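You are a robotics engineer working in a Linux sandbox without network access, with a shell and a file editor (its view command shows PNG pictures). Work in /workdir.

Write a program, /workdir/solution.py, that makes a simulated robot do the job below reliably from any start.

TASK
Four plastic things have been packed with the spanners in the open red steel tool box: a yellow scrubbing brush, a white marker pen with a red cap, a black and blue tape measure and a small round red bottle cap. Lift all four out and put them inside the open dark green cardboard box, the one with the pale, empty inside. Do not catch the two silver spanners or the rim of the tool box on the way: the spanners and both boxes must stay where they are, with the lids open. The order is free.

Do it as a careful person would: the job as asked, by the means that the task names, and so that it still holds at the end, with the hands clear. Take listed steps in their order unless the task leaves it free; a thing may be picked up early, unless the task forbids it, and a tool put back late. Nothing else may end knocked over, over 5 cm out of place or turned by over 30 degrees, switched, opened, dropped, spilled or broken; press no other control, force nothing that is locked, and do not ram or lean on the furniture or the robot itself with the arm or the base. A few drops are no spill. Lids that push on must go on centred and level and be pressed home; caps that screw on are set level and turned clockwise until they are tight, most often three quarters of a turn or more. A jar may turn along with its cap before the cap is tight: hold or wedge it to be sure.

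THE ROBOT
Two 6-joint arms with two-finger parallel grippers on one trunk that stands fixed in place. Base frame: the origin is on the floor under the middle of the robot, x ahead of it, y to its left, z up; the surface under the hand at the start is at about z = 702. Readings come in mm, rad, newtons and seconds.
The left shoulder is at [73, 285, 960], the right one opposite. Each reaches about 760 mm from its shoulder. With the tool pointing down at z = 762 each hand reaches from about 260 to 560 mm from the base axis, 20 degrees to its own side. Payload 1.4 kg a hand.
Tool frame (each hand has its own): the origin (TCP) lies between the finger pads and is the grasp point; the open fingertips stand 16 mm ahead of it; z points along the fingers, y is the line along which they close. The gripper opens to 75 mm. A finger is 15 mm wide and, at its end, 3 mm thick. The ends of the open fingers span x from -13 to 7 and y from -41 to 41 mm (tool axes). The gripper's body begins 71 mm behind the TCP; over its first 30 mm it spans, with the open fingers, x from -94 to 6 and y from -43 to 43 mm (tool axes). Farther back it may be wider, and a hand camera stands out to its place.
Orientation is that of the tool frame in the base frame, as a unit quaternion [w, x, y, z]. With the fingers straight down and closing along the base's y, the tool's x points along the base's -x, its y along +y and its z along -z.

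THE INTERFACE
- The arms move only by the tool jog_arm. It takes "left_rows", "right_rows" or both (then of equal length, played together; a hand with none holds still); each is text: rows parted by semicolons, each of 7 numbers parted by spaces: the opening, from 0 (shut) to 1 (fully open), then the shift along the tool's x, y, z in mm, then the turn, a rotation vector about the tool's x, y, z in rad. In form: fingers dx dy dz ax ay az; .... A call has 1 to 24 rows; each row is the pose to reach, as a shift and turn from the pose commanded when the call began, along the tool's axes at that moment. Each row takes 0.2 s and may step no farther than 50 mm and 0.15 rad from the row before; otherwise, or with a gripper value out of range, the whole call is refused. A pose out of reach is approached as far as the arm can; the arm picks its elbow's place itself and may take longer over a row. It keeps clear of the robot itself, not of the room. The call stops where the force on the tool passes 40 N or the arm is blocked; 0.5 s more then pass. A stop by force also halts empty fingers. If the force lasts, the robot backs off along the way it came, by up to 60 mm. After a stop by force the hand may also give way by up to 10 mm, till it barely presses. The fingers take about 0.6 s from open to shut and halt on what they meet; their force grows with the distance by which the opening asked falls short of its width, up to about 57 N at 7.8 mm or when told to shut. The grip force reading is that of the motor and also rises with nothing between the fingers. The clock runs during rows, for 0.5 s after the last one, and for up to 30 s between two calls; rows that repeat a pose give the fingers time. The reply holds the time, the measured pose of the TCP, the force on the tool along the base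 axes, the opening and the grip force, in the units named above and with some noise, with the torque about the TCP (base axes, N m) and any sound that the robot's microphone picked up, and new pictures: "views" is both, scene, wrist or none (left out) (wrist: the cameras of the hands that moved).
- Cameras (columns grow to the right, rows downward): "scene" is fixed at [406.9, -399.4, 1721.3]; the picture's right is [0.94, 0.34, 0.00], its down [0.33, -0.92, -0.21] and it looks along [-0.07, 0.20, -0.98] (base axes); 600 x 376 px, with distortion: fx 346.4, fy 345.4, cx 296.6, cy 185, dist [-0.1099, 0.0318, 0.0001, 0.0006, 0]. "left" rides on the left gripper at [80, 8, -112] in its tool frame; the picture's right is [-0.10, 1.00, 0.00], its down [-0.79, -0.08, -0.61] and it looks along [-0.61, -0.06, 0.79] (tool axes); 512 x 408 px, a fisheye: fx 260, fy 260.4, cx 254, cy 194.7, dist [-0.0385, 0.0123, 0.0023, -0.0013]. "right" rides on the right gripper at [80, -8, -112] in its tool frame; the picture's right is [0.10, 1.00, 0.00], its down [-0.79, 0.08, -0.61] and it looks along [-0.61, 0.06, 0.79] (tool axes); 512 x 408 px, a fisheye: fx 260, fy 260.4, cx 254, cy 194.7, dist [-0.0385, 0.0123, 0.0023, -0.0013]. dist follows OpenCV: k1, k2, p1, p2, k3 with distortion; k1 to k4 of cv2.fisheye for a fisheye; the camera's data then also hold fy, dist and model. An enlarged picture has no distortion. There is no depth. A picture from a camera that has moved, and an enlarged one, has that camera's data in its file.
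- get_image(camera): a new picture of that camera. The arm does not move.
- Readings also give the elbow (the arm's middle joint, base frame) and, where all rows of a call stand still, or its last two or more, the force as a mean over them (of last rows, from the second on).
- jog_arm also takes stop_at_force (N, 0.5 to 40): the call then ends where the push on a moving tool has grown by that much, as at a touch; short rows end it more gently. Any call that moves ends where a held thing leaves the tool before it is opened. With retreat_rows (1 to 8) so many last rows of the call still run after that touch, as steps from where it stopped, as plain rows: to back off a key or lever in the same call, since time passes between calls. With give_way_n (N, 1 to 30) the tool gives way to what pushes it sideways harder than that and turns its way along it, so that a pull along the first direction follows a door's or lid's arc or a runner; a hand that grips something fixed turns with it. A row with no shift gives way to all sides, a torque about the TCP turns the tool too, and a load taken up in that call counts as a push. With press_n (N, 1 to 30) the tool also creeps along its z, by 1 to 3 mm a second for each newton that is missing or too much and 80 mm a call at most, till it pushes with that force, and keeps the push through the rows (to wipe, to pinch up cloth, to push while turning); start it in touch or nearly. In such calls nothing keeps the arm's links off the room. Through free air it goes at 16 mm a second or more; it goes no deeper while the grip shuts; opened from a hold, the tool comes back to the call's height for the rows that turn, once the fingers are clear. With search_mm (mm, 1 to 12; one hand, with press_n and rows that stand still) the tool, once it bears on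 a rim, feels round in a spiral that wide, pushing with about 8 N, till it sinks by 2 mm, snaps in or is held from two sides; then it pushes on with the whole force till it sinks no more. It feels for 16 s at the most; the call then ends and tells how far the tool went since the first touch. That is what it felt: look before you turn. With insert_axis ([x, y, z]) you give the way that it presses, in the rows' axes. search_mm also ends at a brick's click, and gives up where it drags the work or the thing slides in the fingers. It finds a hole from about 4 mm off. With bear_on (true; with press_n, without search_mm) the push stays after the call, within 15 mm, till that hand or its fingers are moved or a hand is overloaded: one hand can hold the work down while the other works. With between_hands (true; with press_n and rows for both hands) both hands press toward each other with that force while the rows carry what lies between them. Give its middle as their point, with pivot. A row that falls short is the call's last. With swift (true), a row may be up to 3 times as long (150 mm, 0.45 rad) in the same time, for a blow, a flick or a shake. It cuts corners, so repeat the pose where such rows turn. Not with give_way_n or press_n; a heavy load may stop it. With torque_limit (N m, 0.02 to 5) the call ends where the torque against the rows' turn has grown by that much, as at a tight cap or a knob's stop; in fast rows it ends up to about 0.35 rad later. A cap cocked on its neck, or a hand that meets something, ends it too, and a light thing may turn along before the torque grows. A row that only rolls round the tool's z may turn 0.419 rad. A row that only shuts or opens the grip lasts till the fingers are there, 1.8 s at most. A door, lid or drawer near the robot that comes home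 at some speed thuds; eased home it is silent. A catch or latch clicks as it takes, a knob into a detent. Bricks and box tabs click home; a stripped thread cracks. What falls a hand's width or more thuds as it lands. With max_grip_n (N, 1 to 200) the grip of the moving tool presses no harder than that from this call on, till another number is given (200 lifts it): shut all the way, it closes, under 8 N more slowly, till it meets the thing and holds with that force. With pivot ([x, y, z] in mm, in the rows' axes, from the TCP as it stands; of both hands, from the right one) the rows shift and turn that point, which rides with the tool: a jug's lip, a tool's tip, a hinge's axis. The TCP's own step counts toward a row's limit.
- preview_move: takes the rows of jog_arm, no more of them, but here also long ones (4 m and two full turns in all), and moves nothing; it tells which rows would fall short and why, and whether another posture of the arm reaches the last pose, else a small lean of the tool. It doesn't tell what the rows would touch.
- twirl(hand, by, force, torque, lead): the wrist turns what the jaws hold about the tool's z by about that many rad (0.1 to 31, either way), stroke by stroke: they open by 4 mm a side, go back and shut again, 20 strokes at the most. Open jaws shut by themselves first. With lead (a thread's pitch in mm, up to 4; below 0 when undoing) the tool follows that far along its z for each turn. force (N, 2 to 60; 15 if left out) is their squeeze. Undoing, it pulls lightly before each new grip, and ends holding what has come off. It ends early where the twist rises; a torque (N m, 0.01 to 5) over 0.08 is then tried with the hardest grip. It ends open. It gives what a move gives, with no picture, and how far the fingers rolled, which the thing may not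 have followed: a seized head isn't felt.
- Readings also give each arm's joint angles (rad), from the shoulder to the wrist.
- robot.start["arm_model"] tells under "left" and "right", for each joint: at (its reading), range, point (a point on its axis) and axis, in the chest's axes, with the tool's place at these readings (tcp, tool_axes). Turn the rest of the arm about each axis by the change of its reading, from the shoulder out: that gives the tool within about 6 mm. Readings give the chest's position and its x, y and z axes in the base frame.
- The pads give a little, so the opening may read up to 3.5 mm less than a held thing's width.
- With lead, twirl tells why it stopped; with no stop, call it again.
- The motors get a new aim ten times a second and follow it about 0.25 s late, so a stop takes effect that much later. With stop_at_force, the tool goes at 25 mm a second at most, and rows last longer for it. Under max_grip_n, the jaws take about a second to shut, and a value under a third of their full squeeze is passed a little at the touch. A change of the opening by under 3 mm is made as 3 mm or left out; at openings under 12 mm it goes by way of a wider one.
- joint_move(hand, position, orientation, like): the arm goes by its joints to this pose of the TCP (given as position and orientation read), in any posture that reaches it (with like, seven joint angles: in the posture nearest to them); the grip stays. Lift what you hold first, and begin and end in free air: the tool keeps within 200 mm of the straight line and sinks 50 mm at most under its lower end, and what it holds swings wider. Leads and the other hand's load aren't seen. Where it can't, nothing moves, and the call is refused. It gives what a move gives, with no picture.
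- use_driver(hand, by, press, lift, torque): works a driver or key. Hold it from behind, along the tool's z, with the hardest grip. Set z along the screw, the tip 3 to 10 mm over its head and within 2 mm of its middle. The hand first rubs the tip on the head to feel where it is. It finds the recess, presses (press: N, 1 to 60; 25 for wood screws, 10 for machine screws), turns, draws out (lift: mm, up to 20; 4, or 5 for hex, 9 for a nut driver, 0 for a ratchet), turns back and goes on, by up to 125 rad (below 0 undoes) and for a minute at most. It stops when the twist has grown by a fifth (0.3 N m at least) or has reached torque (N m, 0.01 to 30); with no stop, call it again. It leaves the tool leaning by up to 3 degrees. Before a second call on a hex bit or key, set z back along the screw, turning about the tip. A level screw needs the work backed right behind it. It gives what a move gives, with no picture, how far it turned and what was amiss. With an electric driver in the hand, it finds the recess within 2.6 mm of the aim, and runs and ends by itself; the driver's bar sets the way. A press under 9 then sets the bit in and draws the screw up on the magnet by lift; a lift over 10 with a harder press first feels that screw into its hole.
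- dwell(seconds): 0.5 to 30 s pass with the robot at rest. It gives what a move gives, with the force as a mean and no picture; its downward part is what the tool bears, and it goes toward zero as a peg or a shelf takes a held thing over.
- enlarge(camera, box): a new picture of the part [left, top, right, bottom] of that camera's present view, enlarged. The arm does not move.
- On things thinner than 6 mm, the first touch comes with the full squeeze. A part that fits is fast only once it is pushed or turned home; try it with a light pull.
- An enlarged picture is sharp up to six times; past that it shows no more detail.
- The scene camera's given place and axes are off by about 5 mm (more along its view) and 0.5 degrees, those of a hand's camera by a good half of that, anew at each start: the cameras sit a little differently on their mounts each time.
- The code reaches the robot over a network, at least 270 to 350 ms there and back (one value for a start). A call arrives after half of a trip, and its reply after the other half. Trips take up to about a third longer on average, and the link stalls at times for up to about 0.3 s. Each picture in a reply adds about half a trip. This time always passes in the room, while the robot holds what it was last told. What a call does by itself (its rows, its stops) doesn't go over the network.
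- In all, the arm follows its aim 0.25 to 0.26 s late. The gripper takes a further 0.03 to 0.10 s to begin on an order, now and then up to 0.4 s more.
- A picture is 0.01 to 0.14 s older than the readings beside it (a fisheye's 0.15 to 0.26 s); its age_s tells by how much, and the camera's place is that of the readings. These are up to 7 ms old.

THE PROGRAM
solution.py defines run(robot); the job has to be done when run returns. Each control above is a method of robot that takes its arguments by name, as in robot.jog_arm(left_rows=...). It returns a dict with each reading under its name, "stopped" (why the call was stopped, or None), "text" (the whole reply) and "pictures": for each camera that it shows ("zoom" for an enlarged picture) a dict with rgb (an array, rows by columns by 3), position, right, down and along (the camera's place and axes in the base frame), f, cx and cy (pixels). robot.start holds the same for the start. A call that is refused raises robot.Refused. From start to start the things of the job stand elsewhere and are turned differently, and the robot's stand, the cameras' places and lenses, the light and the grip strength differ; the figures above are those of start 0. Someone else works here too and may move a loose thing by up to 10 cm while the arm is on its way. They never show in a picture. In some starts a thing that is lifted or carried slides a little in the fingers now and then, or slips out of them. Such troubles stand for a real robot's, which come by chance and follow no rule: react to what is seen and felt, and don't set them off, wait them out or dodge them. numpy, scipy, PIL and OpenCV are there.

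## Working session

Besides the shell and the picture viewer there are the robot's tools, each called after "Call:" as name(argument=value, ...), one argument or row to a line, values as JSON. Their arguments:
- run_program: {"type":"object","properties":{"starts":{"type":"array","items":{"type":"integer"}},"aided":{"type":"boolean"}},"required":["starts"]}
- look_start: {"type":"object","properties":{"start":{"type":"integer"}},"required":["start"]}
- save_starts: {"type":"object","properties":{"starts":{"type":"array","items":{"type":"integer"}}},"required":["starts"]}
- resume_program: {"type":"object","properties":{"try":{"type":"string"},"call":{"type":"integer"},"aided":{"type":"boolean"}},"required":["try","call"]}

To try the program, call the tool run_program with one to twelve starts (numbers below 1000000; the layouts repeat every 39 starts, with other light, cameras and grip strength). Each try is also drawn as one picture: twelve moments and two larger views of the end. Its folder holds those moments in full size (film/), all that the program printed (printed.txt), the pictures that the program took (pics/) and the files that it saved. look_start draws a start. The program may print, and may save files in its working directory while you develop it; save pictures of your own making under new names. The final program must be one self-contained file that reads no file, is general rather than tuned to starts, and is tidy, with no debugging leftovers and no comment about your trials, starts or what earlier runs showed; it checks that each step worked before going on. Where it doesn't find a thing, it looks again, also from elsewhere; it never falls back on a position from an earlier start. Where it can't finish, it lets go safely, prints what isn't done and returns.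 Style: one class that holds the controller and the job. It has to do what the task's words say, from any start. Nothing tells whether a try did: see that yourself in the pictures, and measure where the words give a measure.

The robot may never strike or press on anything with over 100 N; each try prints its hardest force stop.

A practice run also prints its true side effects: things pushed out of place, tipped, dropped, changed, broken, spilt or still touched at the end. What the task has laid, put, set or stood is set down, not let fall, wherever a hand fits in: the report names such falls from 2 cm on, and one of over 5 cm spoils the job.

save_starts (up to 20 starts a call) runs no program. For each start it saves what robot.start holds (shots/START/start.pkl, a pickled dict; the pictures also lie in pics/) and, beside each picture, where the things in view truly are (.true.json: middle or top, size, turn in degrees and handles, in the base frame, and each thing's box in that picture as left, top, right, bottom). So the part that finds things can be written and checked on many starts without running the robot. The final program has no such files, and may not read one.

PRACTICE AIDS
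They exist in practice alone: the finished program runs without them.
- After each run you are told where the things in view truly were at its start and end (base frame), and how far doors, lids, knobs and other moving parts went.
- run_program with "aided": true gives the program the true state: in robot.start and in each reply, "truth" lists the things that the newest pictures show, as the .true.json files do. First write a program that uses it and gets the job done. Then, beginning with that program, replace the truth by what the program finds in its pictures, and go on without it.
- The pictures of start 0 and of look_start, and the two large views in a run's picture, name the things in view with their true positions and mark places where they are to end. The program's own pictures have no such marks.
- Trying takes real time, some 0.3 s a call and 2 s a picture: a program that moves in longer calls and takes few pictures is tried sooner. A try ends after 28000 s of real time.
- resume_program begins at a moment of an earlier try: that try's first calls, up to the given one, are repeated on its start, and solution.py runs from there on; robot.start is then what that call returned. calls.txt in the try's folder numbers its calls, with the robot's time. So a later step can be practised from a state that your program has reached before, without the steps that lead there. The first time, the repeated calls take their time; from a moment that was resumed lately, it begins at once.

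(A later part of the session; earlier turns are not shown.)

```bash
cd /workdir; cat src/e_look.py
```

```text
    # ------------------------------------------------------------------------- where the hand truly is

    def hand_view(self, hand, picture):
        view = view_of(picture, self.balance[hand])
        view.pose = self.tool(hand) @ self.arms[hand].mount
        return view

    def blockers(self, hand, without=(), tool=None):
        """What may stand between this hand's camera and the floor."""
        tool, held = self.tool(hand) if tool is None else tool, self.arms[hand].held
        return (self.surroundings(hand, without)[1:] + hand_solids(tool, self.opening(hand))
                + (thing_solids(held.name, tool @ held.carried) if held and held.name not in without else []))

    def has_sight(self, hand, q, place):
        """Would the hand's camera see enough of the place, at these joint angles, to tell where it is?"""
        chart, tool = self.charts[place], tool_pose(hand, q)
        if place == 'card':
            marks = apply(self.boxes[place], BOXES[place].edges[0, ::3] * [0.96, 0.96, 1])
        else:
            marks = self.floor_points(place, 1)
            marks = marks[np.linalg.norm(marks - tool[:3, 3], axis=1) < 450]
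            marks = marks[in_sight(chart.view, marks, chart.blockers)]
        view = Record(pose=tool @ self.arms[hand].mount, lens=self.robot.start['pictures'][hand])
        return in_sight(view, marks, self.blockers(hand, tool=tool)).sum() >= 40

    def locate(self, hand, picture, place):
        return self.watch_box(hand, picture) if place == 'card' else self.register(hand, picture, self.charts[place])

    def doubt_now(self, hand):
        """The covariance of the arm's error, which grows with the change of posture since the last look."""
        arm = self.arms[hand]
        moved = 0 if arm.seen_at is None else np.linalg.norm((self.read_joints(hand) - arm.seen_at) * LEVER)
        return arm.doubt + np.diag((ARM_DOUBT * (0.03 + min(moved / 1600, 0.25))) ** 2)

    def fit_arm(self, hand, picture, points, uv, prior, doubt):
        """The arm's error that best explains why the points show at uv, and the doubt that is left."""
        arm, view = self.arms[hand], view_of(picture)

        def shown(error):
            view.pose = self.tool(hand, error) @ arm.mount
            return pixels(view, points).ravel()

        error = arm.error
        for _ in range(5):
            now = shown(error)
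            slope = np.array([shown(error + step) - now for step in np.diag(ARM_DOUBT / 50)]).T / (ARM_DOUBT / 50)
            miss = uv.ravel() - now
            weight = min(25 / len(points), 1) / (1 + (miss / max(2 * np.median(np.abs(miss)), 1.5)) ** 2)
            left = inverse((slope.T * weight) @ slope + inverse(doubt))
            error = error + left @ ((slope.T * weight) @ miss + inverse(doubt) @ (prior - error))
        return error, left

    def register(self, hand, picture, chart):
        """Put the arm's error right by matching the ground in the picture with a chart of it. False if it fails."""
        arm, q = self.arms[hand], self.read_joints(hand)
        prior, doubt = arm.error, self.doubt_now(hand)
        for step, size, reach in ((2.5, 8, 20 if arm.seen_at is None else 11), (1.8, 8, 5), (1.25, 10, 3)):
            view = self.hand_view(hand, picture)
            old = sheet_of(chart.view, chart.frame, chart.half, step, chart.blockers)
            new = sheet_of(view, chart.frame, chart.half, step, self.blockers(hand))
            points, seen = matches(old, new, size, reach)
            agree = np.zeros(len(points), bool)
            if len(points) >= 8:
                agree = cv2.findHomography(points[:, :2], seen[:, :2], cv2.RANSAC, 1.3 * step)[1].ravel() > 0
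            if agree.sum() < 14:
                arm.error = prior
                DEBUG('register failed', step, len(points), agree.sum())
                return False
            arm.error, left = self.fit_arm(hand, picture, points[agree], pixels(view, seen[agree]), prior, doubt)
        arm.doubt, arm.seen_at = left, q
        DEBUG('register', agree.sum(), (self.tool(hand) - self.tool(hand, prior))[:3, 3])
        return True

    def watch_box(self, hand, picture):
        """Put the arm's error right by the edges of the green box."""
        arm, q, T = self.arms[hand], self.read_joints(hand), self.boxes['card']
        view, box = self.hand_view(hand, picture), BOXES['card']
        seen, share = trace(view, box.edges, T, self.blockers(hand), (14, 14, 10, 8))
        points = box.edges[0, ::6]
        DEBUG('box', (seen - T)[:3, 3], share)
        if share < 0.7 or np.linalg.norm(apply(seen, points) - apply(T, points), axis=1).max() > 28:
            return False
        points = points[framed(view, pixels(view, apply(seen, points)))]
        arm.error, arm.doubt = self.fit_arm(hand, picture, apply(T, points), pixels(view, apply(seen, points)),
                                            arm.error, self.doubt_now(hand))
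        arm.seen_at = q
        return True

    def watch_things(self, hand, picture, target):
        """Check the plastic things near the target against where they are believed to be."""
        view, place = self.hand_view(hand, picture), self.place_of(self.things[target])
        for name, T in list(self.things.items()):
            if name in TO_MOVE and self.place_of(T) == place:
                seen, agreed = recheck(view, name, T, self.blockers(hand, (name,)), place != 'steel')
                if agreed > (-0.1 if name == target else -0.5) and shift_between(seen, T) < 15:
                    self.things[name] = seen if name == target else T
                elif not any(name == other and shift_between(T, pose) < 5 for other, pose in self.alarms):
                    self.alarms.append((name, T))       # if the survey finds it there after all, it is trusted
                    raise RuntimeError(f'the {name} is not where it was')

    def watch_load(self, hand, picture):
        """Find how the load hangs in the fingers now, for it may have slid, tipped or rolled in them."""
        held, tool, view = self.arms[hand].held, self.tool(hand), self.hand_view(hand, picture)
        backdrop = view.pose @ shift(0, -30, 170) @ turn(0, np.pi)
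        sheet = sheet_of(view, backdrop, (130, 170), 2.0, hand_solids(tool, self.opening(hand)))
        shape, pivot = SHAPES[held.name], shift(*held.hold.point[0])
        score, spread = scorer(sheet, shape), np.array([3, 3, 4 * DEG, 2 * DEG, 5 * DEG])

        def carried(p):
            x, z, pitch, yaw, roll = p.T
            return shift(x, 0, z) @ turn(1, pitch) @ turn(2, yaw) @ held.carried @ pivot @ turn(0, roll) @ inverse(pivot)

        best = climb(lambda p: score(tool @ carried(p)) - 15 * ((p / spread) ** 2).sum(1), np.zeros(5), spread, 12, 48)[0]
        DEBUG('load', best / [1, 1, DEG, DEG, DEG], judge(sheet, shape, tool @ carried(best))[2])
        if judge(sheet, shape, tool @ carried(best))[2] > 0.75:
            held.carried = carried(best)

    # ------------------------------------------------------------------------------------- mapping the bench

    def view(self, camera):
        return view_of(self.robot.get_image(camera=camera)['pictures'][camera], self.balance[camera])

    def zoom(self, points):
        """An enlarged view of the scene round these points."""
        scene = view_of(self.robot.start['pictures']['scene'])
        uv, size = pixels(scene, points), np.array(scene.rgb.shape[1::-1])
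        uv = uv[(uv > -99).all(1)]
        box = np.r_[np.clip(uv.min(0), 0, size - 40), np.clip(uv.max(0) + 1, 40, size)]
        reply = self.robot.enlarge(camera='scene', box=[int(v) for v in box])
        return view_of(reply['pictures']['zoom'], self.balance['scene'])

    def robot_solids(self):
        return TRUNK + [s for hand in HANDS for s in arm_solids(hand, self.joints(hand))]

    def footprints(self):
        return np.vstack([apply(T, oblong(*BOXES[name].half, 0))[:, :2] for name, T in self.boxes.items()])

    def box_masks(self):
        """The boxes with all that is in them, and a margin: what shows there does not lie on the bench."""
        masks = []
        for name, T in self.boxes.items():
            x, y = BOXES[name].half
            masks += BOXES[name].solids(T) + [solid(T, (-x, -y, BENCH), (x, y, CARD_RIM))]
        return [Record(**{**vars(s), 'pad': 5}) for s in masks]

    def place_of(self, T):
        for name, box in self.boxes.items():
            if (np.abs((inverse(box) @ T)[:2, 3]) < BOXES[name].half).all():
                return name
        return 'bench'

    def set_out(self):
        """Find the tool box, whose lid stands high, before the arms move."""
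        scene = view_of(self.robot.start['pictures']['scene'], self.balance['scene'])
        sheets = [bench_sheet(self.hand_view(hand, self.robot.start['pictures'][hand]), self.blockers(hand))
                  for hand in HANDS]
        for T in box_guesses(BOXES['steel'], bench_sheet(scene, self.robot_solids()), *sheets):
            self.boxes.setdefault('steel', T)

    def map_box(self, name, scene):
        """Fit the box where it was last seen, or else search the whole bench for it."""
        box, old = BOXES[name], self.boxes.get(name)
        others = [s for other, T in self.boxes.items() if other != name for s in BOXES[other].solids(T)]
        guesses = box_guesses(box, bench_sheet(scene, self.robot_solids()))
        for guess in chain([old] * (name in self.charts), guesses):
            T, view = guess, self.zoom(apply(guess, box.frame))
            for spread in (12, 5):
                blockers = self.robot_solids() + others + box.solids(T @ shift(z=-3))
                T, share = trace(view, box.edges, T, blockers, (spread, spread, 0, spread))
            DEBUG('map', name, guess is not old, T[:2, 3], yaw_of(T) / DEG, share)
            if share > 0.72 and (guess is not old or np.abs(apply(T, box.frame) - apply(old, box.frame)).max() < 8):
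                break
        else:
            raise RuntimeError(f'the {name} box is not to be seen')
        if guess is not old:
            for thing, pose in self.things.items():
                if self.place_of(pose) == name:
                    self.things[thing] = T @ inverse(old) @ pose
        self.boxes[name] = T
        self.charts[name] = Record(view=view, frame=T @ shift(z=FLOOR), half=box.half, suspect=None)

    def map_bench(self, scene):
        """Chart the bench round the boxes. A stray thing can only be where it has changed, or out of sight."""
        low, high = self.footprints().min(0) - 170, self.footprints().max(0) + 170
        frame, half = shift(*(low + high) / 2, BENCH), (high - low) / 2
        blockers = self.surroundings(None)[1:] + self.box_masks()
        before, now = (sheet_of(view, frame, half, 4.0, blockers) for view in (self.first_scene, scene))
        change = now.seen * (blur(np.abs(np.log((now.rgb + 10) / (before.rgb + 10))).max(-1), 1) > 0.2)
        self.charts['bench'] = Record(view=self.zoom(apply(frame, oblong(*half, 0))), frame=frame, half=half,
                                      suspect=np.maximum(cv2.dilate(change, np.ones((21, 21))), 1 - now.seen))

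    def find_bottles(self, scene):
        """Whatever could be a tall red bottle beside the boxes; the arms keep off it."""
        tool_box = solid(self.boxes['steel'], (-210, -140, BENCH), (210, 170, 810))
        for _ in range(3):
            sheet = bench_sheet(scene, self.robot_solids() + self.surroundings(None)[1:] + [tool_box], 800.0)
            patches = cv2.erode(np.float32(clue(sheet, 'ruddy') > 0.5), np.ones((5, 5)))
            clue(sheet, 'dark')[cv2.dilate(patches, np.ones((29, 29))) == 0] = 0      # its dark cap is close to red
            T, area = best_fit(sheet, 'bottle', shift(z=BENCH))
            if area < 1500:
                break
            DEBUG('bottle', T[:2, 3], area)
            self.bottles.append(T)

    def seek(self, place, view, blockers):
        """Hunt in this view of a place for the things that are missing."""
        chart, blockers = self.charts[place], blockers + self.box_masks() * (place == 'bench')
        for name in TO_FIND:
            if name not in self.things and (name in TO_MOVE or place == 'steel'):
                frame = chart.frame @ shift(z=np.ptp(corners_of(name)[:, 2]) / 2)
                known = [s for other, T in self.things.items() for s in thing_solids(other, T)]
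                step = 1.0 if place in BOXES else 2.0
                sheet = sheet_of(view, frame, chart.half, step, blockers + known, place != 'steel')
                if chart.suspect is not None:
                    sheet.seen *= cv2.resize(chart.suspect, sheet.seen.shape[::-1])
                T = hunt(sheet, name, chart.frame[2, 3], 0.72 if self.tries.get(name) else 0.4)
                if T is not None and self.place_of(T) == place:
                    self.things[name] = T
                    DEBUG('found', name, place, T[:3, 3], yaw_of(T) / DEG, T[2, 2])

    def missing(self):
        return [name for name in TO_MOVE if name not in self.things]

    def survey(self):
        """Park the arms and find out where everything is now."""
        for hand in HANDS:
            self.park(hand)
        scene = self.view('scene')
        for name in ('card', 'steel'):
            self.map_box(name, scene)
        if self.first_scene is None:
            self.first_scene = scene
            self.find_bottles(scene)
        self.charts.pop('bench', None)
        if any(self.place_of(T) == 'bench' for T in self.things.values()):
            self.map_bench(scene)
        doubtful = {}
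        for name, T in list(self.things.items()):
            place, blockers = self.place_of(T), self.robot_solids() + self.surroundings(None, (name,))[1:]
            self.things[name], agreed = recheck(self.charts[place].view, name, T, blockers, place != 'steel')
            if agreed < (0.6 if name in TO_MOVE else 0.4) or shift_between(self.things[name], T) > 6:
                doubtful[name] = self.things.pop(name), agreed
        fixtures = self.robot_solids() + self.surroundings(None, TO_FIND)[1:]
        for place in ('steel', 'card'):
            self.seek(place, self.charts[place].view, fixtures)
        for name, (T, agreed) in doubtful.items():
            if agreed > 0.15:
                self.things.setdefault(name, T)
        if self.missing() and scene is not self.first_scene:
            if 'bench' not in self.charts:
                self.map_bench(scene)
            self.seek('bench', self.charts['bench'].view, fixtures)
        for chart in self.charts.values():
            chart.blockers = self.robot_solids() + self.surroundings(None)[1:]
        for place in self.charts:
            self.look_round(place)

    def floor_points(self, place, height=10):
        chart = self.charts[place]
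        return apply(chart.frame, grid(*[np.arange(20 - h, h - 19, 15) for h in chart.half], (height,)).T)

    def look_round(self, place):
        """Look for missing things with a hand's camera, in the parts of a place that the scene camera can't see."""
        chart, points = self.charts[place], self.floor_points(place)
        if place == 'bench':
            points = points[[self.place_of(shift(*point)) == place for point in points]]
        points = points[~in_sight(chart.view, points, chart.blockers)]
        for _ in range(3):
            if not self.missing() or len(points) < 3:
                return
            hand, q, share = max(((hand, *self.viewpoint(hand, points)) for hand in HANDS), key=lambda v: v[2])
            if not share:
                return
            self.get_bearings(hand)
            self.park(other_than(hand))
            self.go(hand, q, look=True)
            picture = self.reading['pictures'][hand]
            if self.locate(hand, picture, place):
                view = self.hand_view(hand, picture)
                self.seek(place, view, self.blockers(hand, TO_FIND))
                points = points[~in_sight(view, points, self.blockers(hand))]

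    def fit_camera(self, hand):
        """Find how the camera sits on the hand, from the outline of the open fingers."""
        arm, view = self.arms[hand], self.view(hand)
        view.pose = arm.mount
        fingers, share = trace(view, FINGER_EDGES, shift(), [], (6, 6, 6, 0.3))
        DEBUG('fingers', fingers[:3, 3], share)
        arm.fitted = share > 0.6 and np.abs(fingers[:3, 3]).max() < 18
        if arm.fitted:
            arm.mount = inverse(fingers) @ arm.mount

    def get_bearings(self, hand):
        """Before an arm first works close to things, learn its error from a roomy look into the tool box."""
        chart, points = self.charts['steel'], self.floor_points('steel')
        if not self.arms[hand].fitted and self.opening(hand) > FULL_OPENING - 1:
            self.fit_camera(hand)
        for _ in range(3):
            if self.arms[hand].seen_at is not None:
                return
            self.park(other_than(hand))
            q = self.viewpoint(hand, points[in_sight(chart.view, points, chart.blockers)])[0]
            if q is not None:
                self.go(hand, q, look=True)
                self.register(hand, self.reading['pictures'][hand], chart)
        if self.arms[hand].seen_at is None:
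            raise RuntimeError(f'the {hand} hand does not see where it is')
```

```bash
cd /workdir; cat src/c_ctrl.py
```

```text
# -------------------------------------------------------------------------------------------------- the job

FRICTION = np.array([3, 10, 4, 4, 5, 6]) / 1000     # how far each joint trails its aim, in rad
ARM_DOUBT = np.r_[np.array([1.5, 1.2, 1.2, 2.5, 2.5, 3]) * DEG, 10, 10, 4]
NUDGE = 4.0         # gap credited to things in the green box, where a nudge does no harm
SLIDE = 10.0        # how far a carried thing may slide down in the fingers unnoticed
HOVER = 7.0         # height over a thing's top from which the fingertips press down to drag it
PRESS = 11.0        # how far below the top they are then aimed; the soft arm makes a few newtons of it
AWKWARD = 17        # the cost of a grasp beyond which it is worth shifting the thing first
RASH = 28           # the cost beyond which a shift is not worth its risk
CLASH = 100         # the cost of planning one thing where it bars the way for another


class Job:
    """The controller and the job. A step that goes wrong raises RuntimeError, and the job takes stock anew."""

    def __init__(self, robot):
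        self.robot, self.reading = robot, robot.start
        self.boxes, self.things, self.berths, self.charts, self.arms = {}, {}, {}, {}, {}
        self.bottles, self.first_scene, self.alarms = [], None, []
        self.tries, self.shifts = dict.fromkeys(TO_MOVE, 0), dict.fromkeys(TO_MOVE, 0)
        self.balance = {camera: balance_of(picture) for camera, picture in robot.start['pictures'].items()}
        for hand in HANDS:
            mount = inverse(self.read_pose(hand)) @ view_of(robot.start['pictures'][hand]).pose
            self.arms[hand] = Record(
                aim=self.read_joints(hand), sense=np.zeros(6), grip=1.0, mount=mount, drift=0.2,
                fitted=False, error=np.zeros(9), doubt=np.diag(ARM_DOUBT ** 2), seen_at=None, held=None)

    # ------------------------------------------------------------------------------------- where the arms are

    def read_pose(self, hand):
        T = shift(*self.reading[hand + '_position'])
        T[:3, :3] = Rotation.from_quat(np.roll(self.reading[hand + '_orientation'], -1)).as_matrix()
        return T

    def read_joints(self, hand):
        return joints_for(hand, self.read_pose(hand))

    def tool(self, hand, error=None):
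        """The tool's true pose: the readings, put right by six joint offsets and a shift."""
        error = self.arms[hand].error if error is None else error
        return shift(*error[6:]) @ tool_pose(hand, self.read_joints(hand) + error[:6])

    def joints(self, hand):
        return joints_for(hand, self.tool(hand))

    def as_read(self, hand, q):
        """What the readings say at these true joint angles."""
        error = self.arms[hand].error
        return joints_for(hand, shift(*-error[6:]) @ tool_pose(hand, q)) - error[:6]

    def opening(self, hand):
        return self.reading[hand + '_opening']

    # ------------------------------------------------------------------------------------------------ moving

    def jog(self, hand, aims, **options):
        """One call that takes the commanded pose through these joint angles."""
        arm, aims = self.arms[hand], joints_for(hand, tool_pose(hand, aims), least_bend=0.25)
        steps = inverse(tool_pose(hand, arm.aim)) @ tool_pose(hand, aims)
        rows = '; '.join(' '.join(f'{value:.5f}' for value in (arm.grip, *twist_of(T))) for T in steps)
        self.reading = self.robot.jog_arm(**{hand + '_rows': rows}, **options)
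        arm.aim = aims[-1]
        if self.reading['stopped']:
            arm.aim, arm.drift = self.read_joints(hand), 1.0
            raise RuntimeError(f'the {hand} arm was stopped: {self.reading["stopped"]}')

    def lead(self, hand, q):
        """How far the aim has to lead these joint angles, against friction and the load's weight."""
        arm = self.arms[hand]
        return FRICTION * arm.sense + (SHAPES[arm.held.name].weight * sag(hand, q) if arm.held else 0)

    def rows_along(self, hand, path, room, speed):
        """Readings to pass through, one for each row: short steps where it is tight, and a rest at the end."""
        path = resample(path, 3)
        stride = speed if room is None else np.clip(0.8 * room(path).min(1), 7, speed)[1:]
        path = self.as_read(hand, path)
        tools = tool_pose(hand, path)
        moves = np.array([twist_of(T) for T in inverse(tools[:-1]) @ tools[1:]])
        sweep = np.max([np.linalg.norm(moves[:, :3], axis=1), np.linalg.norm(moves[:, 3:], axis=1) * 300,
                        np.abs(np.diff(path, axis=0) * LEVER).max(1) / 2], axis=0)
        clock = np.r_[0, np.cumsum(sweep / stride)]
        ticks = np.linspace(0, clock[-1], int(clock[-1]) + 2)
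        ticks = np.r_[ticks[1:-1], ticks[-1] - 0.3 * ticks[1], ticks[-1], ticks[-1]]
        return np.stack([np.interp(ticks, clock, column) for column in path.T], 1)

    def follow(self, hand, path, room=None, speed=40.0, look=False):
        """Move along a path of true joint angles. With look, the last reply holds the hand's picture."""
        arm, before = self.arms[hand], self.read_joints(hand)
        rows = self.rows_along(hand, path, room, speed)
        trim = arm.aim - before - self.lead(hand, before)
        parts = np.array_split(rows, (len(rows) + 23) // 24)
        for part in parts:
            aims, travel = [], 0.0
            for q in part:
                step, before = q - before, q
                travel += np.linalg.norm(step * LEVER)
                arm.sense = np.clip(arm.sense + np.where(np.abs(step) * LEVER > 0.25, step / 0.0015, 0), -1, 1)
                trim = trim * np.exp(-np.linalg.norm(step * LEVER) / 40)
                aims.append(q + self.lead(hand, q) + trim)
            views = {'views': 'wrist'} if look and part is parts[-1] else {}
            self.jog(hand, self.ease_in(hand, np.array(aims)), **views)
            off = (tool_pose(hand, before) - self.read_pose(hand))[:3, 3]
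            if np.linalg.norm(off) > 30:
                raise RuntimeError(f'the {hand} arm is {np.linalg.norm(off):.0f} mm off its path')
            if travel > 80:     # after a stop the commanded pose is known only roughly, and is learnt anew
                arm.aim = arm.aim - arm.drift * (before - self.read_joints(hand))
                arm.drift = max(arm.drift / (1 + arm.drift), 0.05)

    def ease_in(self, hand, aims):
        """Shorten any row that would be too long a step from the one before."""
        before = self.arms[hand].aim
        for aim in aims:
            step = twist_of(inverse(tool_pose(hand, before)) @ tool_pose(hand, aim))
            excess = max(np.linalg.norm(step[:3]) / 47, np.linalg.norm(step[3:]) / 0.14, 1)
            aim[:] = before = before + (aim - before) / excess
        return aims

    def settle(self, hand, q, tolerance):
        """Correct what friction and sag have left, until the fingertips stand at their goal or something is in the way."""
        before = np.inf
        for _ in range(3):
            miss = np.linalg.norm((self.tool(hand) - tool_pose(hand, q))[:3, 3])
            if miss < tolerance or miss > 0.8 * before:
                break
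            before = miss
            self.follow(hand, [self.joints(hand), q], speed=8)

    def relieve(self, hand):
        """Stop pressing on whatever is in the way."""
        self.jog(hand, self.ease_in(hand, np.linspace(self.arms[hand].aim, self.read_joints(hand), 4)[1:]))

    def set_grip(self, hand, opening, **options):
        self.arms[hand].grip = float(np.clip(opening / FULL_OPENING, 0, 1))
        self.jog(hand, self.arms[hand].aim[None], **options)

    def go(self, hand, q, target=None, look=False):
        room = self.room_now(hand, target)
        self.follow(hand, self.path_to(hand, q, room), room, look=look)

    def approach(self, hand, path, place, look, target=None):
        """Follow the path into a place, with stops from which the hand's camera can tell where the hand is.
        At each, look(picture) gives the goal anew. The last stretch is left to the caller."""
        located, room = False, self.room_now(hand, target)
        for distance in (170, 90, 35):
            path = resample(path, 3)
            steps = np.linalg.norm(np.diff(tool_pose(hand, path)[:, :3, 3], axis=0), axis=1)
            stop, tight = np.searchsorted(np.cumsum(steps), steps.sum() - np.array([distance, 90])) + 1
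            if distance > 90 and (stop == 1 or room(path[stop:tight + 1]).min() > 18):
                continue
            stop = next((i for i in range(stop, 5 * located, -3) if self.has_sight(hand, path[i], place)), None)
            if stop is None:
                continue
            self.follow(hand, path[:stop + 1], room, look=True)
            picture, path = self.reading['pictures'][hand], path[stop:]
            if self.locate(hand, picture, place):
                located, goal = True, look(picture)
                room = self.room_now(hand, target)
                path = self.bend(hand, path, goal, room)
            elif not located:
                raise RuntimeError(f'the {hand} hand does not see what it should in front of it')
        return path, room

    def park(self, hand, target=None):
        if np.abs(self.read_joints(hand) - PARKED).max() > 0.25:
            self.go(hand, PARKED, target)
```

```bash
cd /workdir; cat src/d_plan.py
```

```text
    # ------------------------------------------------------------------------------------------ room to move

    def surroundings(self, hand, without=()):
        """Everything that this arm must keep off, as solids."""
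        level = FLOOR if len(self.boxes) == 2 else 910      # keep high until the bench has been mapped
        solids = [solid(shift(), (-2000, -2000, 0), (2000, 2000, level), tag='floor')] + TRUNK
        for name, T in self.boxes.items():
            solids += BOXES[name].solids(T)
        for name, T in self.things.items():
            if name not in without:
                solids += thing_solids(name, T, 'packed' if self.place_of(T) == 'card' else name)
        for T in self.bottles:
            solids += thing_solids('bottle', T)
        return solids + (arm_solids(other_than(hand), self.joints(other_than(hand))) if hand else [])

    def room(self, hand, opening, solids, load=None, target=None, floor=6.0):
        """A function from joint angles to the gap left to each solid. load: balls that ride with the tool.
        Gaps that are narrow on purpose (to the floor, to the target) are credited with an allowance."""
        balls = hand_balls(hand, opening) + ([load] if load is not None else [])
        tags = np.array([s.tag for s in solids])
        allowance = np.zeros((4 + len(balls), len(solids)), np.float32)
        allowance[0, tags == 'trunk'] = FAR
        allowance[4, tags == 'floor'] = floor
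        allowance[4, np.isin(tags, SPANNERS)] = 5
        allowance[4:6, tags == target] = 8
        allowance[8:, tags == 'floor'] = floor + 3 + SLIDE
        allowance[8:, np.isin(tags, TO_FIND + ('card',))] = 5
        allowance[4:, tags == 'packed'] = NUDGE
        allowance[8:, tags == 'packed'] = NUDGE + 5

        def measure(q):
            links = link_poses(hand, np.atleast_2d(q))
            groups = list(zip(links, LINK_BALLS)) + [(links[-1], b) for b in balls]
            return np.minimum(gaps(groups, solids) + allowance, FAR).min(1)
        return measure

    def room_with(self, grasp):
        """The room for a hand with a load, which may hang lower than it was taken."""
        lower = inverse(grasp.origin) @ shift(z=-SLIDE) @ grasp.origin
        load = np.vstack([balls_of(grasp.name, grasp.carried @ T) for T in (shift(), lower)])
        return self.room(grasp.hand, grasp.hold.width, self.surroundings(grasp.hand, (grasp.name,)), load)

    def room_now(self, hand, target=None):
        """The room for the hand as it is, with what it holds."""
        arm = self.arms[hand]
        if arm.held:
            return self.room_with(arm.held)
        return self.room(hand, arm.grip * FULL_OPENING, self.surroundings(hand), target=target)

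    def slack(self, hand, q):
        """How far these true joint angles are from a limit, from full stretch, or from folding over the shoulder."""
        read = self.as_read(hand, q)
        bend = np.maximum(np.minimum(read[..., 2], q[..., 2] + 0.1) - STRAIGHT, 0)
        upper, fore, wrist = np.moveaxis(np.cumsum(read[..., 1:4], -1), -1, 0)
        out = 20 + 264 * np.sin(upper) + 245 * np.sin(fore) - 60 * np.cos(fore) + 74 * np.sin(wrist)
        return np.min([np.minimum(read - LIMITS[:, 0], LIMITS[:, 1] - read).min(-1), 0.65 * bend ** 2 - 0.05,
                       (out - 110) / 200], axis=0)

    def rate(self, hand, tools, room):
        """Joint angles for the tool poses and what it costs to stand there (infinite where it can't be done)."""
        q = joints_for(hand, tools)
        slack = self.slack(hand, q)
        cost = np.full(len(q), np.inf)
        able = slack > 0.06
        if able.any():
            gap = room(q[able])
            cost[able] = np.where(gap.min(1) > 5, risk(gap).sum(1) + (0.12 / slack[able]) ** 2, np.inf)
        return q, cost

    # --------------------------------------------------------------------------------------------------- paths

    def way_out(self, hand, q, room):
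        """Steps from a tight spot up into open space, by a beam search that keeps the gaps wide."""
        trails, costs = q[None, None], np.zeros(1)
        for _ in range(32):
            if room(trails[0, -1]).min() > 32 or tool_pose(hand, trails[0, -1])[2, 3] > 1060:
                break
            parent = np.arange(240) % len(trails)
            step = RANDOM.normal(size=(240, 6)) * [4, 4, 3, 2 * DEG, 2 * DEG, 2.5 * DEG] + [0, 0, 7, 0, 0, 0]
            step[:len(trails)] = [0, 0, 9, 0, 0, 0]
            s = step.T
            tools = shift(*s[:3]) @ tool_pose(hand, trails[parent, -1]) @ turn(0, s[3]) @ turn(1, s[4]) @ turn(2, s[5])
            new = joints_for(hand, tools)
            slack = self.slack(hand, new)
            cost = (0.7 * costs[parent] + risk(room(new)).sum(1) + (0.08 / np.maximum(slack, 0.002)) ** 2
                    - 0.04 * s[2])
            best = np.argsort(cost)[:16]
            trails, costs = np.concatenate([trails[parent[best]], new[best, None]], 1), cost[best]
        return trails[0]

    def bridge(self, hand, start, goal, room):
        """A route between two open spots, by trees grown from both ends; None if none is found."""
        need = min(room(start).min() - 1, room(goal).min() - 1, 24)
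        trees = [[[start]], [[goal]]]

        def grow(tree, aim):
            route = min(tree, key=lambda r: np.linalg.norm((r[-1] - aim) * LEVER))
            line = resample([route[-1], aim], 14)[1:]
            free = np.cumprod((room(line).min(1) > need) & (self.slack(hand, line) > 0)).sum()
            tree += [route + [line[i]] for i in range(free - 1, -1, -5)]
            return route + [line[free - 1]] if free else route, free == len(line)

        for attempt in range(1500):
            side = attempt % 2
            spread = RANDOM.normal(size=6) * [0.4, 0.5, 0.4, 0.5, 0.4, 0.5] * RANDOM.uniform(0.2, 1.3)
            aim = start + RANDOM.uniform() * (goal - start) + spread - [0, 0.3, 0, 0.15, 0, 0]
            route = grow(trees[side], aim)[0] if attempt else [start]
            back, met = grow(trees[1 - side], route[-1])
            if met:
                return np.array(back + route[::-1] if side else route + back[::-1])
            need = max(need * 0.998, min(need, 8))
        return None

    def shorten(self, hand, path, room):
        """Straighten stretches of the path, some joints at a time, wherever that leaves room enough."""
        def ease(q):
            return np.minimum(np.c_[room(q).min(1), 200 * self.slack(hand, q)], 30)

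        for _ in range(3):
            path = resample(path, 12)
            before = ease(path)
            for _ in range(40):
                i, j = np.sort(RANDOM.choice(len(path), 2, replace=False)) + [0, 1]
                joints = RANDOM.uniform(size=6) < RANDOM.uniform(0.3, 1.3)
                trial = np.where(joints, np.linspace(path[i], path[j - 1], j - i), path[i:j])
                if (ease(trial) > before[i:j] - 0.01).all():
                    path[i:j] = trial
        return path

    def relax(self, hand, path, room, rounds, loaded=False):
        """Pull the path short and smooth while pushing it away from obstacles and joint limits."""
        if loaded:
            fence = ConvexHull(np.vstack([self.footprints(), tool_pose(hand, path[0])[:2, 3]])).equations
            up = tool_pose(hand, path[0])[2, :3]

        def field(q):
            gap = room(q)
            cost = risk(gap, 22).sum(1) + (0.08 / np.maximum(self.slack(hand, q), 0.01)) ** 2
            if loaded:      # carry over the boxes, and upright
                tools = tool_pose(hand, q)
                beyond = (tools[:, :2, 3] @ fence[:, :2].T + fence[:, 2]).max(1) + 40
                cost += (np.maximum(beyond, 0) / 35) ** 2 + 4 * (1 - tools[:, 2, :3] @ up)
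            return cost, gap.min()

        def total(p):
            length = np.linalg.norm(np.diff(p, axis=0) * LEVER, axis=1).sum()
            cost, tightest = field(resample(p, 5))
            return (cost[1:] + cost[:-1] + 1).mean() * length, tightest

        (cost, tightest), stride, history = total(path), 4.0, [np.inf] * 15
        for _ in range(rounds):
            trial, history = resample(path, 10), history + [cost]
            n = len(trial) - 2
            if n < 1 or cost > 0.98 * history[-16]:
                break
            probes = trial[1:-1, None] + np.vstack([np.zeros(6), np.diag(0.7 / LEVER)])
            values = field(probes.reshape(-1, 6))[0].reshape(n, 7)
            slope = (values[:, 1:] - values[:, :1]) / 0.7
            slope -= np.diff(trial * LEVER, 2, axis=0) * (0.5 + np.minimum(values[:, :1], 1.5)) / 100
            along = (trial[2:] - trial[:-2]) * LEVER
            slope -= along * ((slope * along).sum(1) / ((along ** 2).sum(1) + 1e-6))[:, None]
            slope /= np.maximum(np.linalg.norm(slope, axis=1, keepdims=True) / 0.4, 1)
            step = np.linalg.solve(RANDOM.uniform(2.02, 2.4) * np.eye(n) - np.eye(n, k=1) - np.eye(n, k=-1), slope)
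            trial[1:-1] -= stride * step / max(np.linalg.norm(step, axis=1).max(), 1e-6) / LEVER
            trial_cost, trial_tightest = total(trial)
            if trial_cost < cost and trial_tightest >= min(tightest, 8) - 0.01:
                path, cost, tightest, stride = trial, trial_cost, trial_tightest, min(stride * 1.4, 16)
            else:
                stride = stride / 2 if stride > 1 else 6.0
        return path

    def is_clear(self, hand, path, room, gap=5):
        """Does the path keep within reach and leave this gap, or about as much as its ends do?"""
        path = resample(path, 4)
        left, slack = room(path).min(1), self.slack(hand, path)
        return left.min() > min(left[0] - 2, left[-1] - 2, gap) and slack.min() > min(slack[0] - 0.005, 0)

    def route(self, hand, start, goal, room, loaded=False):
        """A clear path in true joint angles; None if none is found."""
        if self.slack(hand, goal) < 0:
            return None
        line = resample([start, goal], 5)
        if len(line) < 30 and self.is_clear(hand, line, room, 8):
            return self.relax(hand, line, room, 30)
        for _ in range(2):
            head, tail = self.way_out(hand, start, room), self.way_out(hand, goal, room)
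            middle = self.bridge(hand, head[-1], tail[-1], room)
            if middle is not None:
                path = self.shorten(hand, np.vstack([head, middle, tail[::-1]]), room)
                path = resample(self.relax(hand, path, room, 60, loaded), 5)
                for i in range(len(path) - 8, 0, -12):      # each tight stretch once more, by itself
                    a, b = max(i - 24, 0), i + 8
                    if room(path[a:b]).min() < 22:
                        path = np.vstack([path[:a], resample(self.relax(hand, path[a:b], room, 25, loaded), 5), path[b:]])
                if self.is_clear(hand, path, room):
                    return path
        return None

    def path_to(self, hand, goal, room, loaded=False):
        path = self.route(hand, self.joints(hand), goal, room, loaded)
        if path is None:
            raise RuntimeError(f'there is no clear path for the {hand} arm')
        return path

    def bend(self, hand, path, goal, room):
        """The path, changed to end at a new goal and to suit what has just been seen."""
        bent = self.relax(hand, resample(path + np.linspace(0, 1, len(path))[:, None] * (goal - path[-1]), 3), room, 20)
        return bent if self.is_clear(hand, bent, room) else self.path_to(hand, goal, room)

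    # ------------------------------------------------------------------------------------- grasps and places

    def grasps(self, name, T, hand, without=(), spare=24, lift=0):
        """The good ways for this hand to take the thing at T, best first.
        spare: how much wider than the thing the fingers open; lift: how far their tips keep off the floor."""
        others = self.surroundings(None, (*without, name))
        solids, level, found = others + thing_solids(name, T), level_of(name, T), []
        for h in SHAPES[name].holds:
            axis, point = T[:3, :3] @ h.axis, apply(T, h.point)[0]
            if abs(axis[2]) > 0.5:
                continue
            opening = min(h.width + spare, FULL_OPENING)
            flip, skew, roll, pitch = grid((-90, 90), h.skews, h.rolls, range(-50, 31, 10)) * DEG
            tools, squared = (shift(*point) @ turn(2, np.arctan2(axis[1], axis[0]) + flip + a) @ DOWN @ turn(0, b)
                              @ turn(1, pitch) @ shift(1, 0, -6) for a, b in ((skew, roll), (0, roll * (not h.flat))))
            tips = hand_balls(hand, opening)[0]
            rise = level + 1.5 + lift - (apply(tools, tips)[..., 2] - tips[:, 3]).min(1)
            rise = shift(z=rise if point[2] < level + 14 else np.maximum(rise, 0))
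            tools, carried = rise @ tools, inverse(rise @ squared) @ T      # the pads square the thing as they shut
            q, cost = self.rate(hand, tools, self.room(hand, opening, solids, target=name, floor=FAR))
            cost += (h.cost + lift + (pitch / (40 * DEG)) ** 2 + (skew / (9 * DEG)) ** 2
                     + 2 * (roll / max(max(h.rolls) * DEG, 0.1)) ** 2)
            shut = gaps([(tools, np.vstack(hand_balls(hand, h.width)[:2]))], others[1:]).min((1, 2))
            found += [Record(name=name, hand=hand, hold=h, opening=opening, tool=tools[i], q=q[i], cost=cost[i],
                             carried=carried[i], origin=T)      # nothing else may come between the fingers
                      for i in np.flatnonzero(np.isfinite(cost) & (shut > -1))]
        return sorted(found, key=lambda g: g.cost)

    def choice_of_grasps(self, name, T, without=(), count=14, extra=0):
        """For each hand some good grasps that differ, with an extra cost on each."""
        choice = []
        for hand in HANDS:
            kept, found = [], self.grasps(name, T, hand, without)
            if not found or found[0].cost > AWKWARD / 2:
                found += [g for spare, lift in ((12, 0), (24, 4), (12, 4))
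                          for g in self.grasps(name, T, hand, without, spare, lift)]
            found.sort(key=lambda g: g.cost)
            while found and len(kept) < count:
                kept.append(found[0])
                offsets = np.array([g.carried for g in found]) - found[0].carried
                apart = np.linalg.norm(offsets / [0.42, 0.42, 0.42, 18], axis=(1, 2))
                found = [g for g, distance in zip(found, apart) if distance > 1]
            for g in kept:
                g.cost += extra + (self.arms[hand].seen_at is None)
            choice += kept
        return sorted(choice, key=lambda g: g.cost)

    def spots(self, name, T, box, without=(), rise=0):
        """Poses in which the thing, lying as it does at T, fits on the floor of a box, and what each costs."""
        half, poses = np.array(BOXES[box].half) - [10, 7], []
        *steps, yaw_step = (18, 7, 15) if box == 'card' else (18, 25, 30)
        for yaw in np.arange(0, 360, yaw_step) * DEG:
            outline = apply(turn(2, yaw) @ attitude_of(T), corners_of(name))[:, :2]
            low, high = -half - outline.min(0), half - outline.max(0)
            if (low < high).all():
                x, y = grid(*[np.linspace(a, b, int((b - a) / step) + 2) for a, b, step in zip(low, high, steps)])
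                poses.append(planar(x, y, yaw))
        poses = RANDOM.permutation(np.concatenate(poses))
        if box == 'card' and name in self.berths:       # try many close to the place that was meant for it
            close = planar(*(self.berths[name] + RANDOM.normal(size=(450, 3)) * [9, 6, 7 * DEG]).T)
            outlines = apply(close @ attitude_of(T), corners_of(name))[..., :2]
            poses = np.vstack([close[(np.abs(outlines) < CARD_HALF).all((1, 2))], poses])
        poses = set_down(name, self.boxes[box] @ poses @ attitude_of(T), FLOOR + rise)
        solids = self.surroundings(None, (*without, name))
        gap = gaps([(poses, filling_of(name))], solids[1:])[:, 0]
        leeway = [SHAPES[name].leeway + 2 * (s.tag == 'packed') for s in solids[1:]]
        free = np.flatnonzero(gap.min(1) > 0)[:900]
        return poses[free], risk(gap[free] + leeway).sum(1), solids

    def releases(self, grasp):
        """Poses of the tool, in the frame of the thing at rest, from which it can be let go; each with its cost."""
        name, T = grasp.name, grasp.origin
        tool, tips = T @ inverse(grasp.carried), hand_balls(grasp.hand, grasp.hold.width + 12)[0]
        level = planar(*T[:2, 3], np.arctan2(-tool[0, 1], tool[1, 1]), T[2, 3])
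        for roll, pitch in [(0, 0), (0, -10), (0, 10)] + [(roll, 0) for roll in SHAPES[name].leans]:
            lean = level @ turn(0, roll * DEG) @ turn(1, pitch * DEG) @ inverse(level)
            lowest = min(level_of(name, lean @ T), apply(lean @ tool, tips)[:, 2].min() - 2)
            yield inverse(T) @ shift(z=level_of(name, T) - lowest) @ lean @ tool, abs(roll) / 8 + abs(pitch) / 3

    def placings(self, grasps, poses, costs, solids):
        """For each pose of the thing, the cheapest of the grasps that can set it down there; best first."""
        best, lowest = {}, np.full(len(poses), np.inf)
        for g in grasps:
            room = self.room(g.hand, g.hold.width + 12, solids, floor=FAR)
            for release, extra in self.releases(g):
                todo = np.flatnonzero(lowest > costs + g.cost + extra + 2)
                if len(todo):
                    tools = poses[todo] @ release
                    q, cost = self.rate(g.hand, tools, room)
                    cost += costs[todo] + g.cost + extra + 0.15 * np.abs(q - g.q).max(1)
                    for k in np.flatnonzero(cost < lowest[todo]):
                        best[todo[k]] = Record(grasp=g, thing=poses[todo[k]], tool=tools[k], q=q[k], cost=cost[k])
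                        lowest[todo[k]] = cost[k]
        return sorted(best.values(), key=lambda p: p.cost)

    def options(self, name, box, without=(), rise=0):
        """Ways to move the thing into a box, best first."""
        T = self.things[name]
        return self.placings(self.choice_of_grasps(name, T, without), *self.spots(name, T, box, without, rise))

    def prospects(self, name, without=()):
        """Ways to pack the thing; if it is hard to take, also those that a shift to a handier place may open up."""
        T = self.things.get(name, shift())
        spots = self.spots(name, T, 'card', without)
        grasps = self.choice_of_grasps(name, T, without) if name in self.things else []
        ways = self.placings(grasps, *spots)
        if ways and ways[0].grasp.cost < AWKWARD:
            return ways
        handy = set_down(name, self.boxes['card'] @ attitude_of(T), FLOOR)
        return self.placings(grasps + self.choice_of_grasps(name, handy, TO_MOVE, 4, AWKWARD), *spots)

    def leave_room(self, options, later):
        """The option that is cheapest once the things that come later have been fitted in as well, and that cost."""
        names, lists = [options[0].grasp.name], [options]
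        for name in later:
            ways = self.prospects(name, names)
            if ways:
                names, lists = names + [name], lists + [ways]
        lists = [ways[:100] + ways[100::len(ways) // 300 + 1] for ways in lists]

        def hindrance(first, second):
            ways = lists[second]
            solids = [s for way in lists[first] for s in thing_solids(names[first], way.thing)]
            tools, grasp = np.array([way.tool for way in ways]), ways[0].grasp
            groups = [(np.array([way.thing for way in ways]), filling_of(names[second]))]
            groups += [(tools, balls) for balls in hand_balls(grasp.hand, grasp.hold.width + 12)[:3]]
            gap = gaps(groups, solids).reshape(len(ways), len(groups), len(lists[first]), -1).min(3).T
            of_thing, of_hand = gap[:, 0], gap[:, 1:].min(1) + NUDGE
            leeway = min(SHAPES[names[i]].leeway for i in (first, second)) + 2
            return risk(np.minimum(of_thing + leeway, of_hand)) + CLASH * ((of_thing < 0.5) | (of_hand < 7.5))

        order = sorted(range(len(names)), key=lambda i: TO_FIND.index(names[i]))       # the bulkiest first
        picks, costs = np.zeros((1, 0), int), np.zeros(1)
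        for n, i in enumerate(order):
            total = costs[:, None] + [way.cost for way in lists[i]]
            for column, j in enumerate(order[:n]):
                total += (hindrance(j, i) if j < i else hindrance(i, j).T)[picks[:, column]]
            rows, new = np.unravel_index(np.argsort(total, axis=None)[:6000], total.shape)
            picks, costs = np.c_[picks[rows], new], total[rows, new]
        for i, pick in zip(order, picks[0]):
            berth = inverse(self.boxes['card']) @ lists[i][pick].thing
            self.berths[names[i]] = np.r_[berth[:2, 3], yaw_of(berth)]
        DEBUG('pack', [(names[i][:4], round(float(lists[i][k].cost), 1)) for i, k in zip(order, picks[0])], costs[0])
        return lists[0][picks[0, order.index(0)]], costs[0]

    def best_repacking(self, name, packed):
        """A move within the green box that makes room for this thing; None if none does."""
        found = [(None, CLASH)]
        for other in packed:
            ways = self.options(name, 'card', (other,)) and self.options(other, 'card')
            if ways:
                found.append(self.leave_room(ways, [name]))
        return min(found, key=lambda pair: pair[1])[0]

    def drags(self, name, hand):
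        """Ways to slide the thing along under the shut fingertips: the tool's poses, and where the thing ends."""
        T, solids = self.things[name], self.surroundings(None, (name,))
        corners, tips = apply(T, corners_of(name)), hand_balls(hand, 0)[0]
        top = np.r_[corners[:, :2].mean(0), corners[:, 2].max()]
        room = self.room(hand, 0, solids, floor=FAR)

        def touching(p):
            x, y, yaw, roll, pitch = p.T
            tools = turn(2, yaw) @ DOWN @ turn(0, roll) @ turn(1, pitch)
            points = apply(tools, tips)
            weight = np.exp(points[..., 2:].min(1, keepdims=True) - points[..., 2:])
            return shift(x, y, 1.5) @ shift(*(top - (points * weight).sum(1) / weight.sum(1)).T) @ tools

        def ease(p):
            q = joints_for(hand, shift(z=HOVER / 2) @ touching(p))
            return -(risk(room(q)).sum(1) + risk(100 * self.slack(hand, q), 12) + (p ** 2) @ [0.04, 0.04, 0, 2, 2])

        guesses = RANDOM.uniform(-1, 1, (3000, 5)) * [3, 3, np.pi, 0.9, 0.7]
        first = climb(ease, guesses, np.array([2, 2, 0.3, 0.15, 0.15]), 14, 200)[0]
        others, part, ways = [s for s in solids if s.tag != 'floor'], np.linspace(0, 1, 8)[:, None], []
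        for length, heading in product((40, 65, 90), np.arange(0, 360, 20) * DEG):
            stroke = length * np.array([np.cos(heading), np.sin(heading)])
            things = shift(*(part * stroke).T) @ T
            gap = gaps([(things, filling_of(name))], others).min((1, 2))
            if gap.min() > min(gap[0] - 1, 12):
                strokes = [touching(first + part * np.r_[stroke, 0, -upright * first[3:]])
                           for upright in (0, 0.25, 0.5, 0.75, 1)]
                costs = [self.rate(hand, shift(z=HOVER / 2) @ tools, room)[1].max() for tools in strokes]
                ways.append(Record(name=name, hand=hand, tools=strokes[np.argmin(costs)], thing=things[-1],
                                   cost=min(costs) + risk(gap.min()) + length / 60))
        return ways

    def best_shift(self, name, within, without=()):
        """A drag, or a move within the tool box, that brings the cost of packing the thing under this; or None."""
        T = self.things[name]
        spots, shifts = self.spots(name, T, 'card', without), self.options(name, 'steel')
        if name != 'brush':
            shifts += [drag for hand in HANDS for drag in self.drags(name, hand)]
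        size, tried, best = np.ptp(corners_of(name)[:, 0]) / 2 * (name not in ROUND), [T], None
        for way in sorted(shifts, key=lambda way: way.cost):
            apart = [np.hypot(np.linalg.norm((way.thing - other)[:2, 3]), size * np.linalg.norm((way.thing - other)[:2, 0]))
                     for other in tried]
            if len(tried) <= 40 and way.cost < min(RASH, within - 4) and min(apart) > 14 + size / 4:
                tried.append(way.thing)
                grasps = [g for g in self.choice_of_grasps(name, way.thing, count=5) if way.cost + g.cost < within]
                way.after = min([then.cost for then in self.placings(grasps, *spots)], default=np.inf)
                if way.cost + way.after < within:
                    best, within = way, way.cost + way.after
        return best

    def viewpoint(self, hand, points):
        """Joint angles of a roomy pose from which the hand's camera sees most of the points, and that share."""
        solids, arm = self.surroundings(hand), self.arms[hand]
        yaw, roll, pitch, far = RANDOM.uniform((-np.pi, -0.8, -0.8, 210), (np.pi, 0.8, 0.8, 380), (3000, 4)).T
        tools = (shift(*points[RANDOM.integers(len(points), size=3000)].T) @ turn(2, yaw) @ DOWN @ turn(0, roll)
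                 @ turn(1, pitch) @ shift(0.26 * far - 80, 0, 112 - 0.97 * far))
        room = self.room(hand, FULL_OPENING, solids)
        q, cost = self.rate(hand, tools, lambda q: room(q) - (12 if arm.seen_at is None else 0))
        cost += 0.3 * np.abs(q - self.joints(hand)).max(1) + far / 400
        points = points[RANDOM.permutation(len(points))[:150]]
        options = [(np.inf, None, 0)]
        for i in np.argsort(cost)[:min(150, np.isfinite(cost).sum())]:
            view = Record(pose=tools[i] @ arm.mount, lens=self.robot.start['pictures'][hand])
            share = in_sight(view, points, solids + hand_solids(tools[i], FULL_OPENING)).mean()
            options.append((cost[i] - 6 * share, q[i], share))
        return min(options, key=lambda option: option[0])[1:]
```

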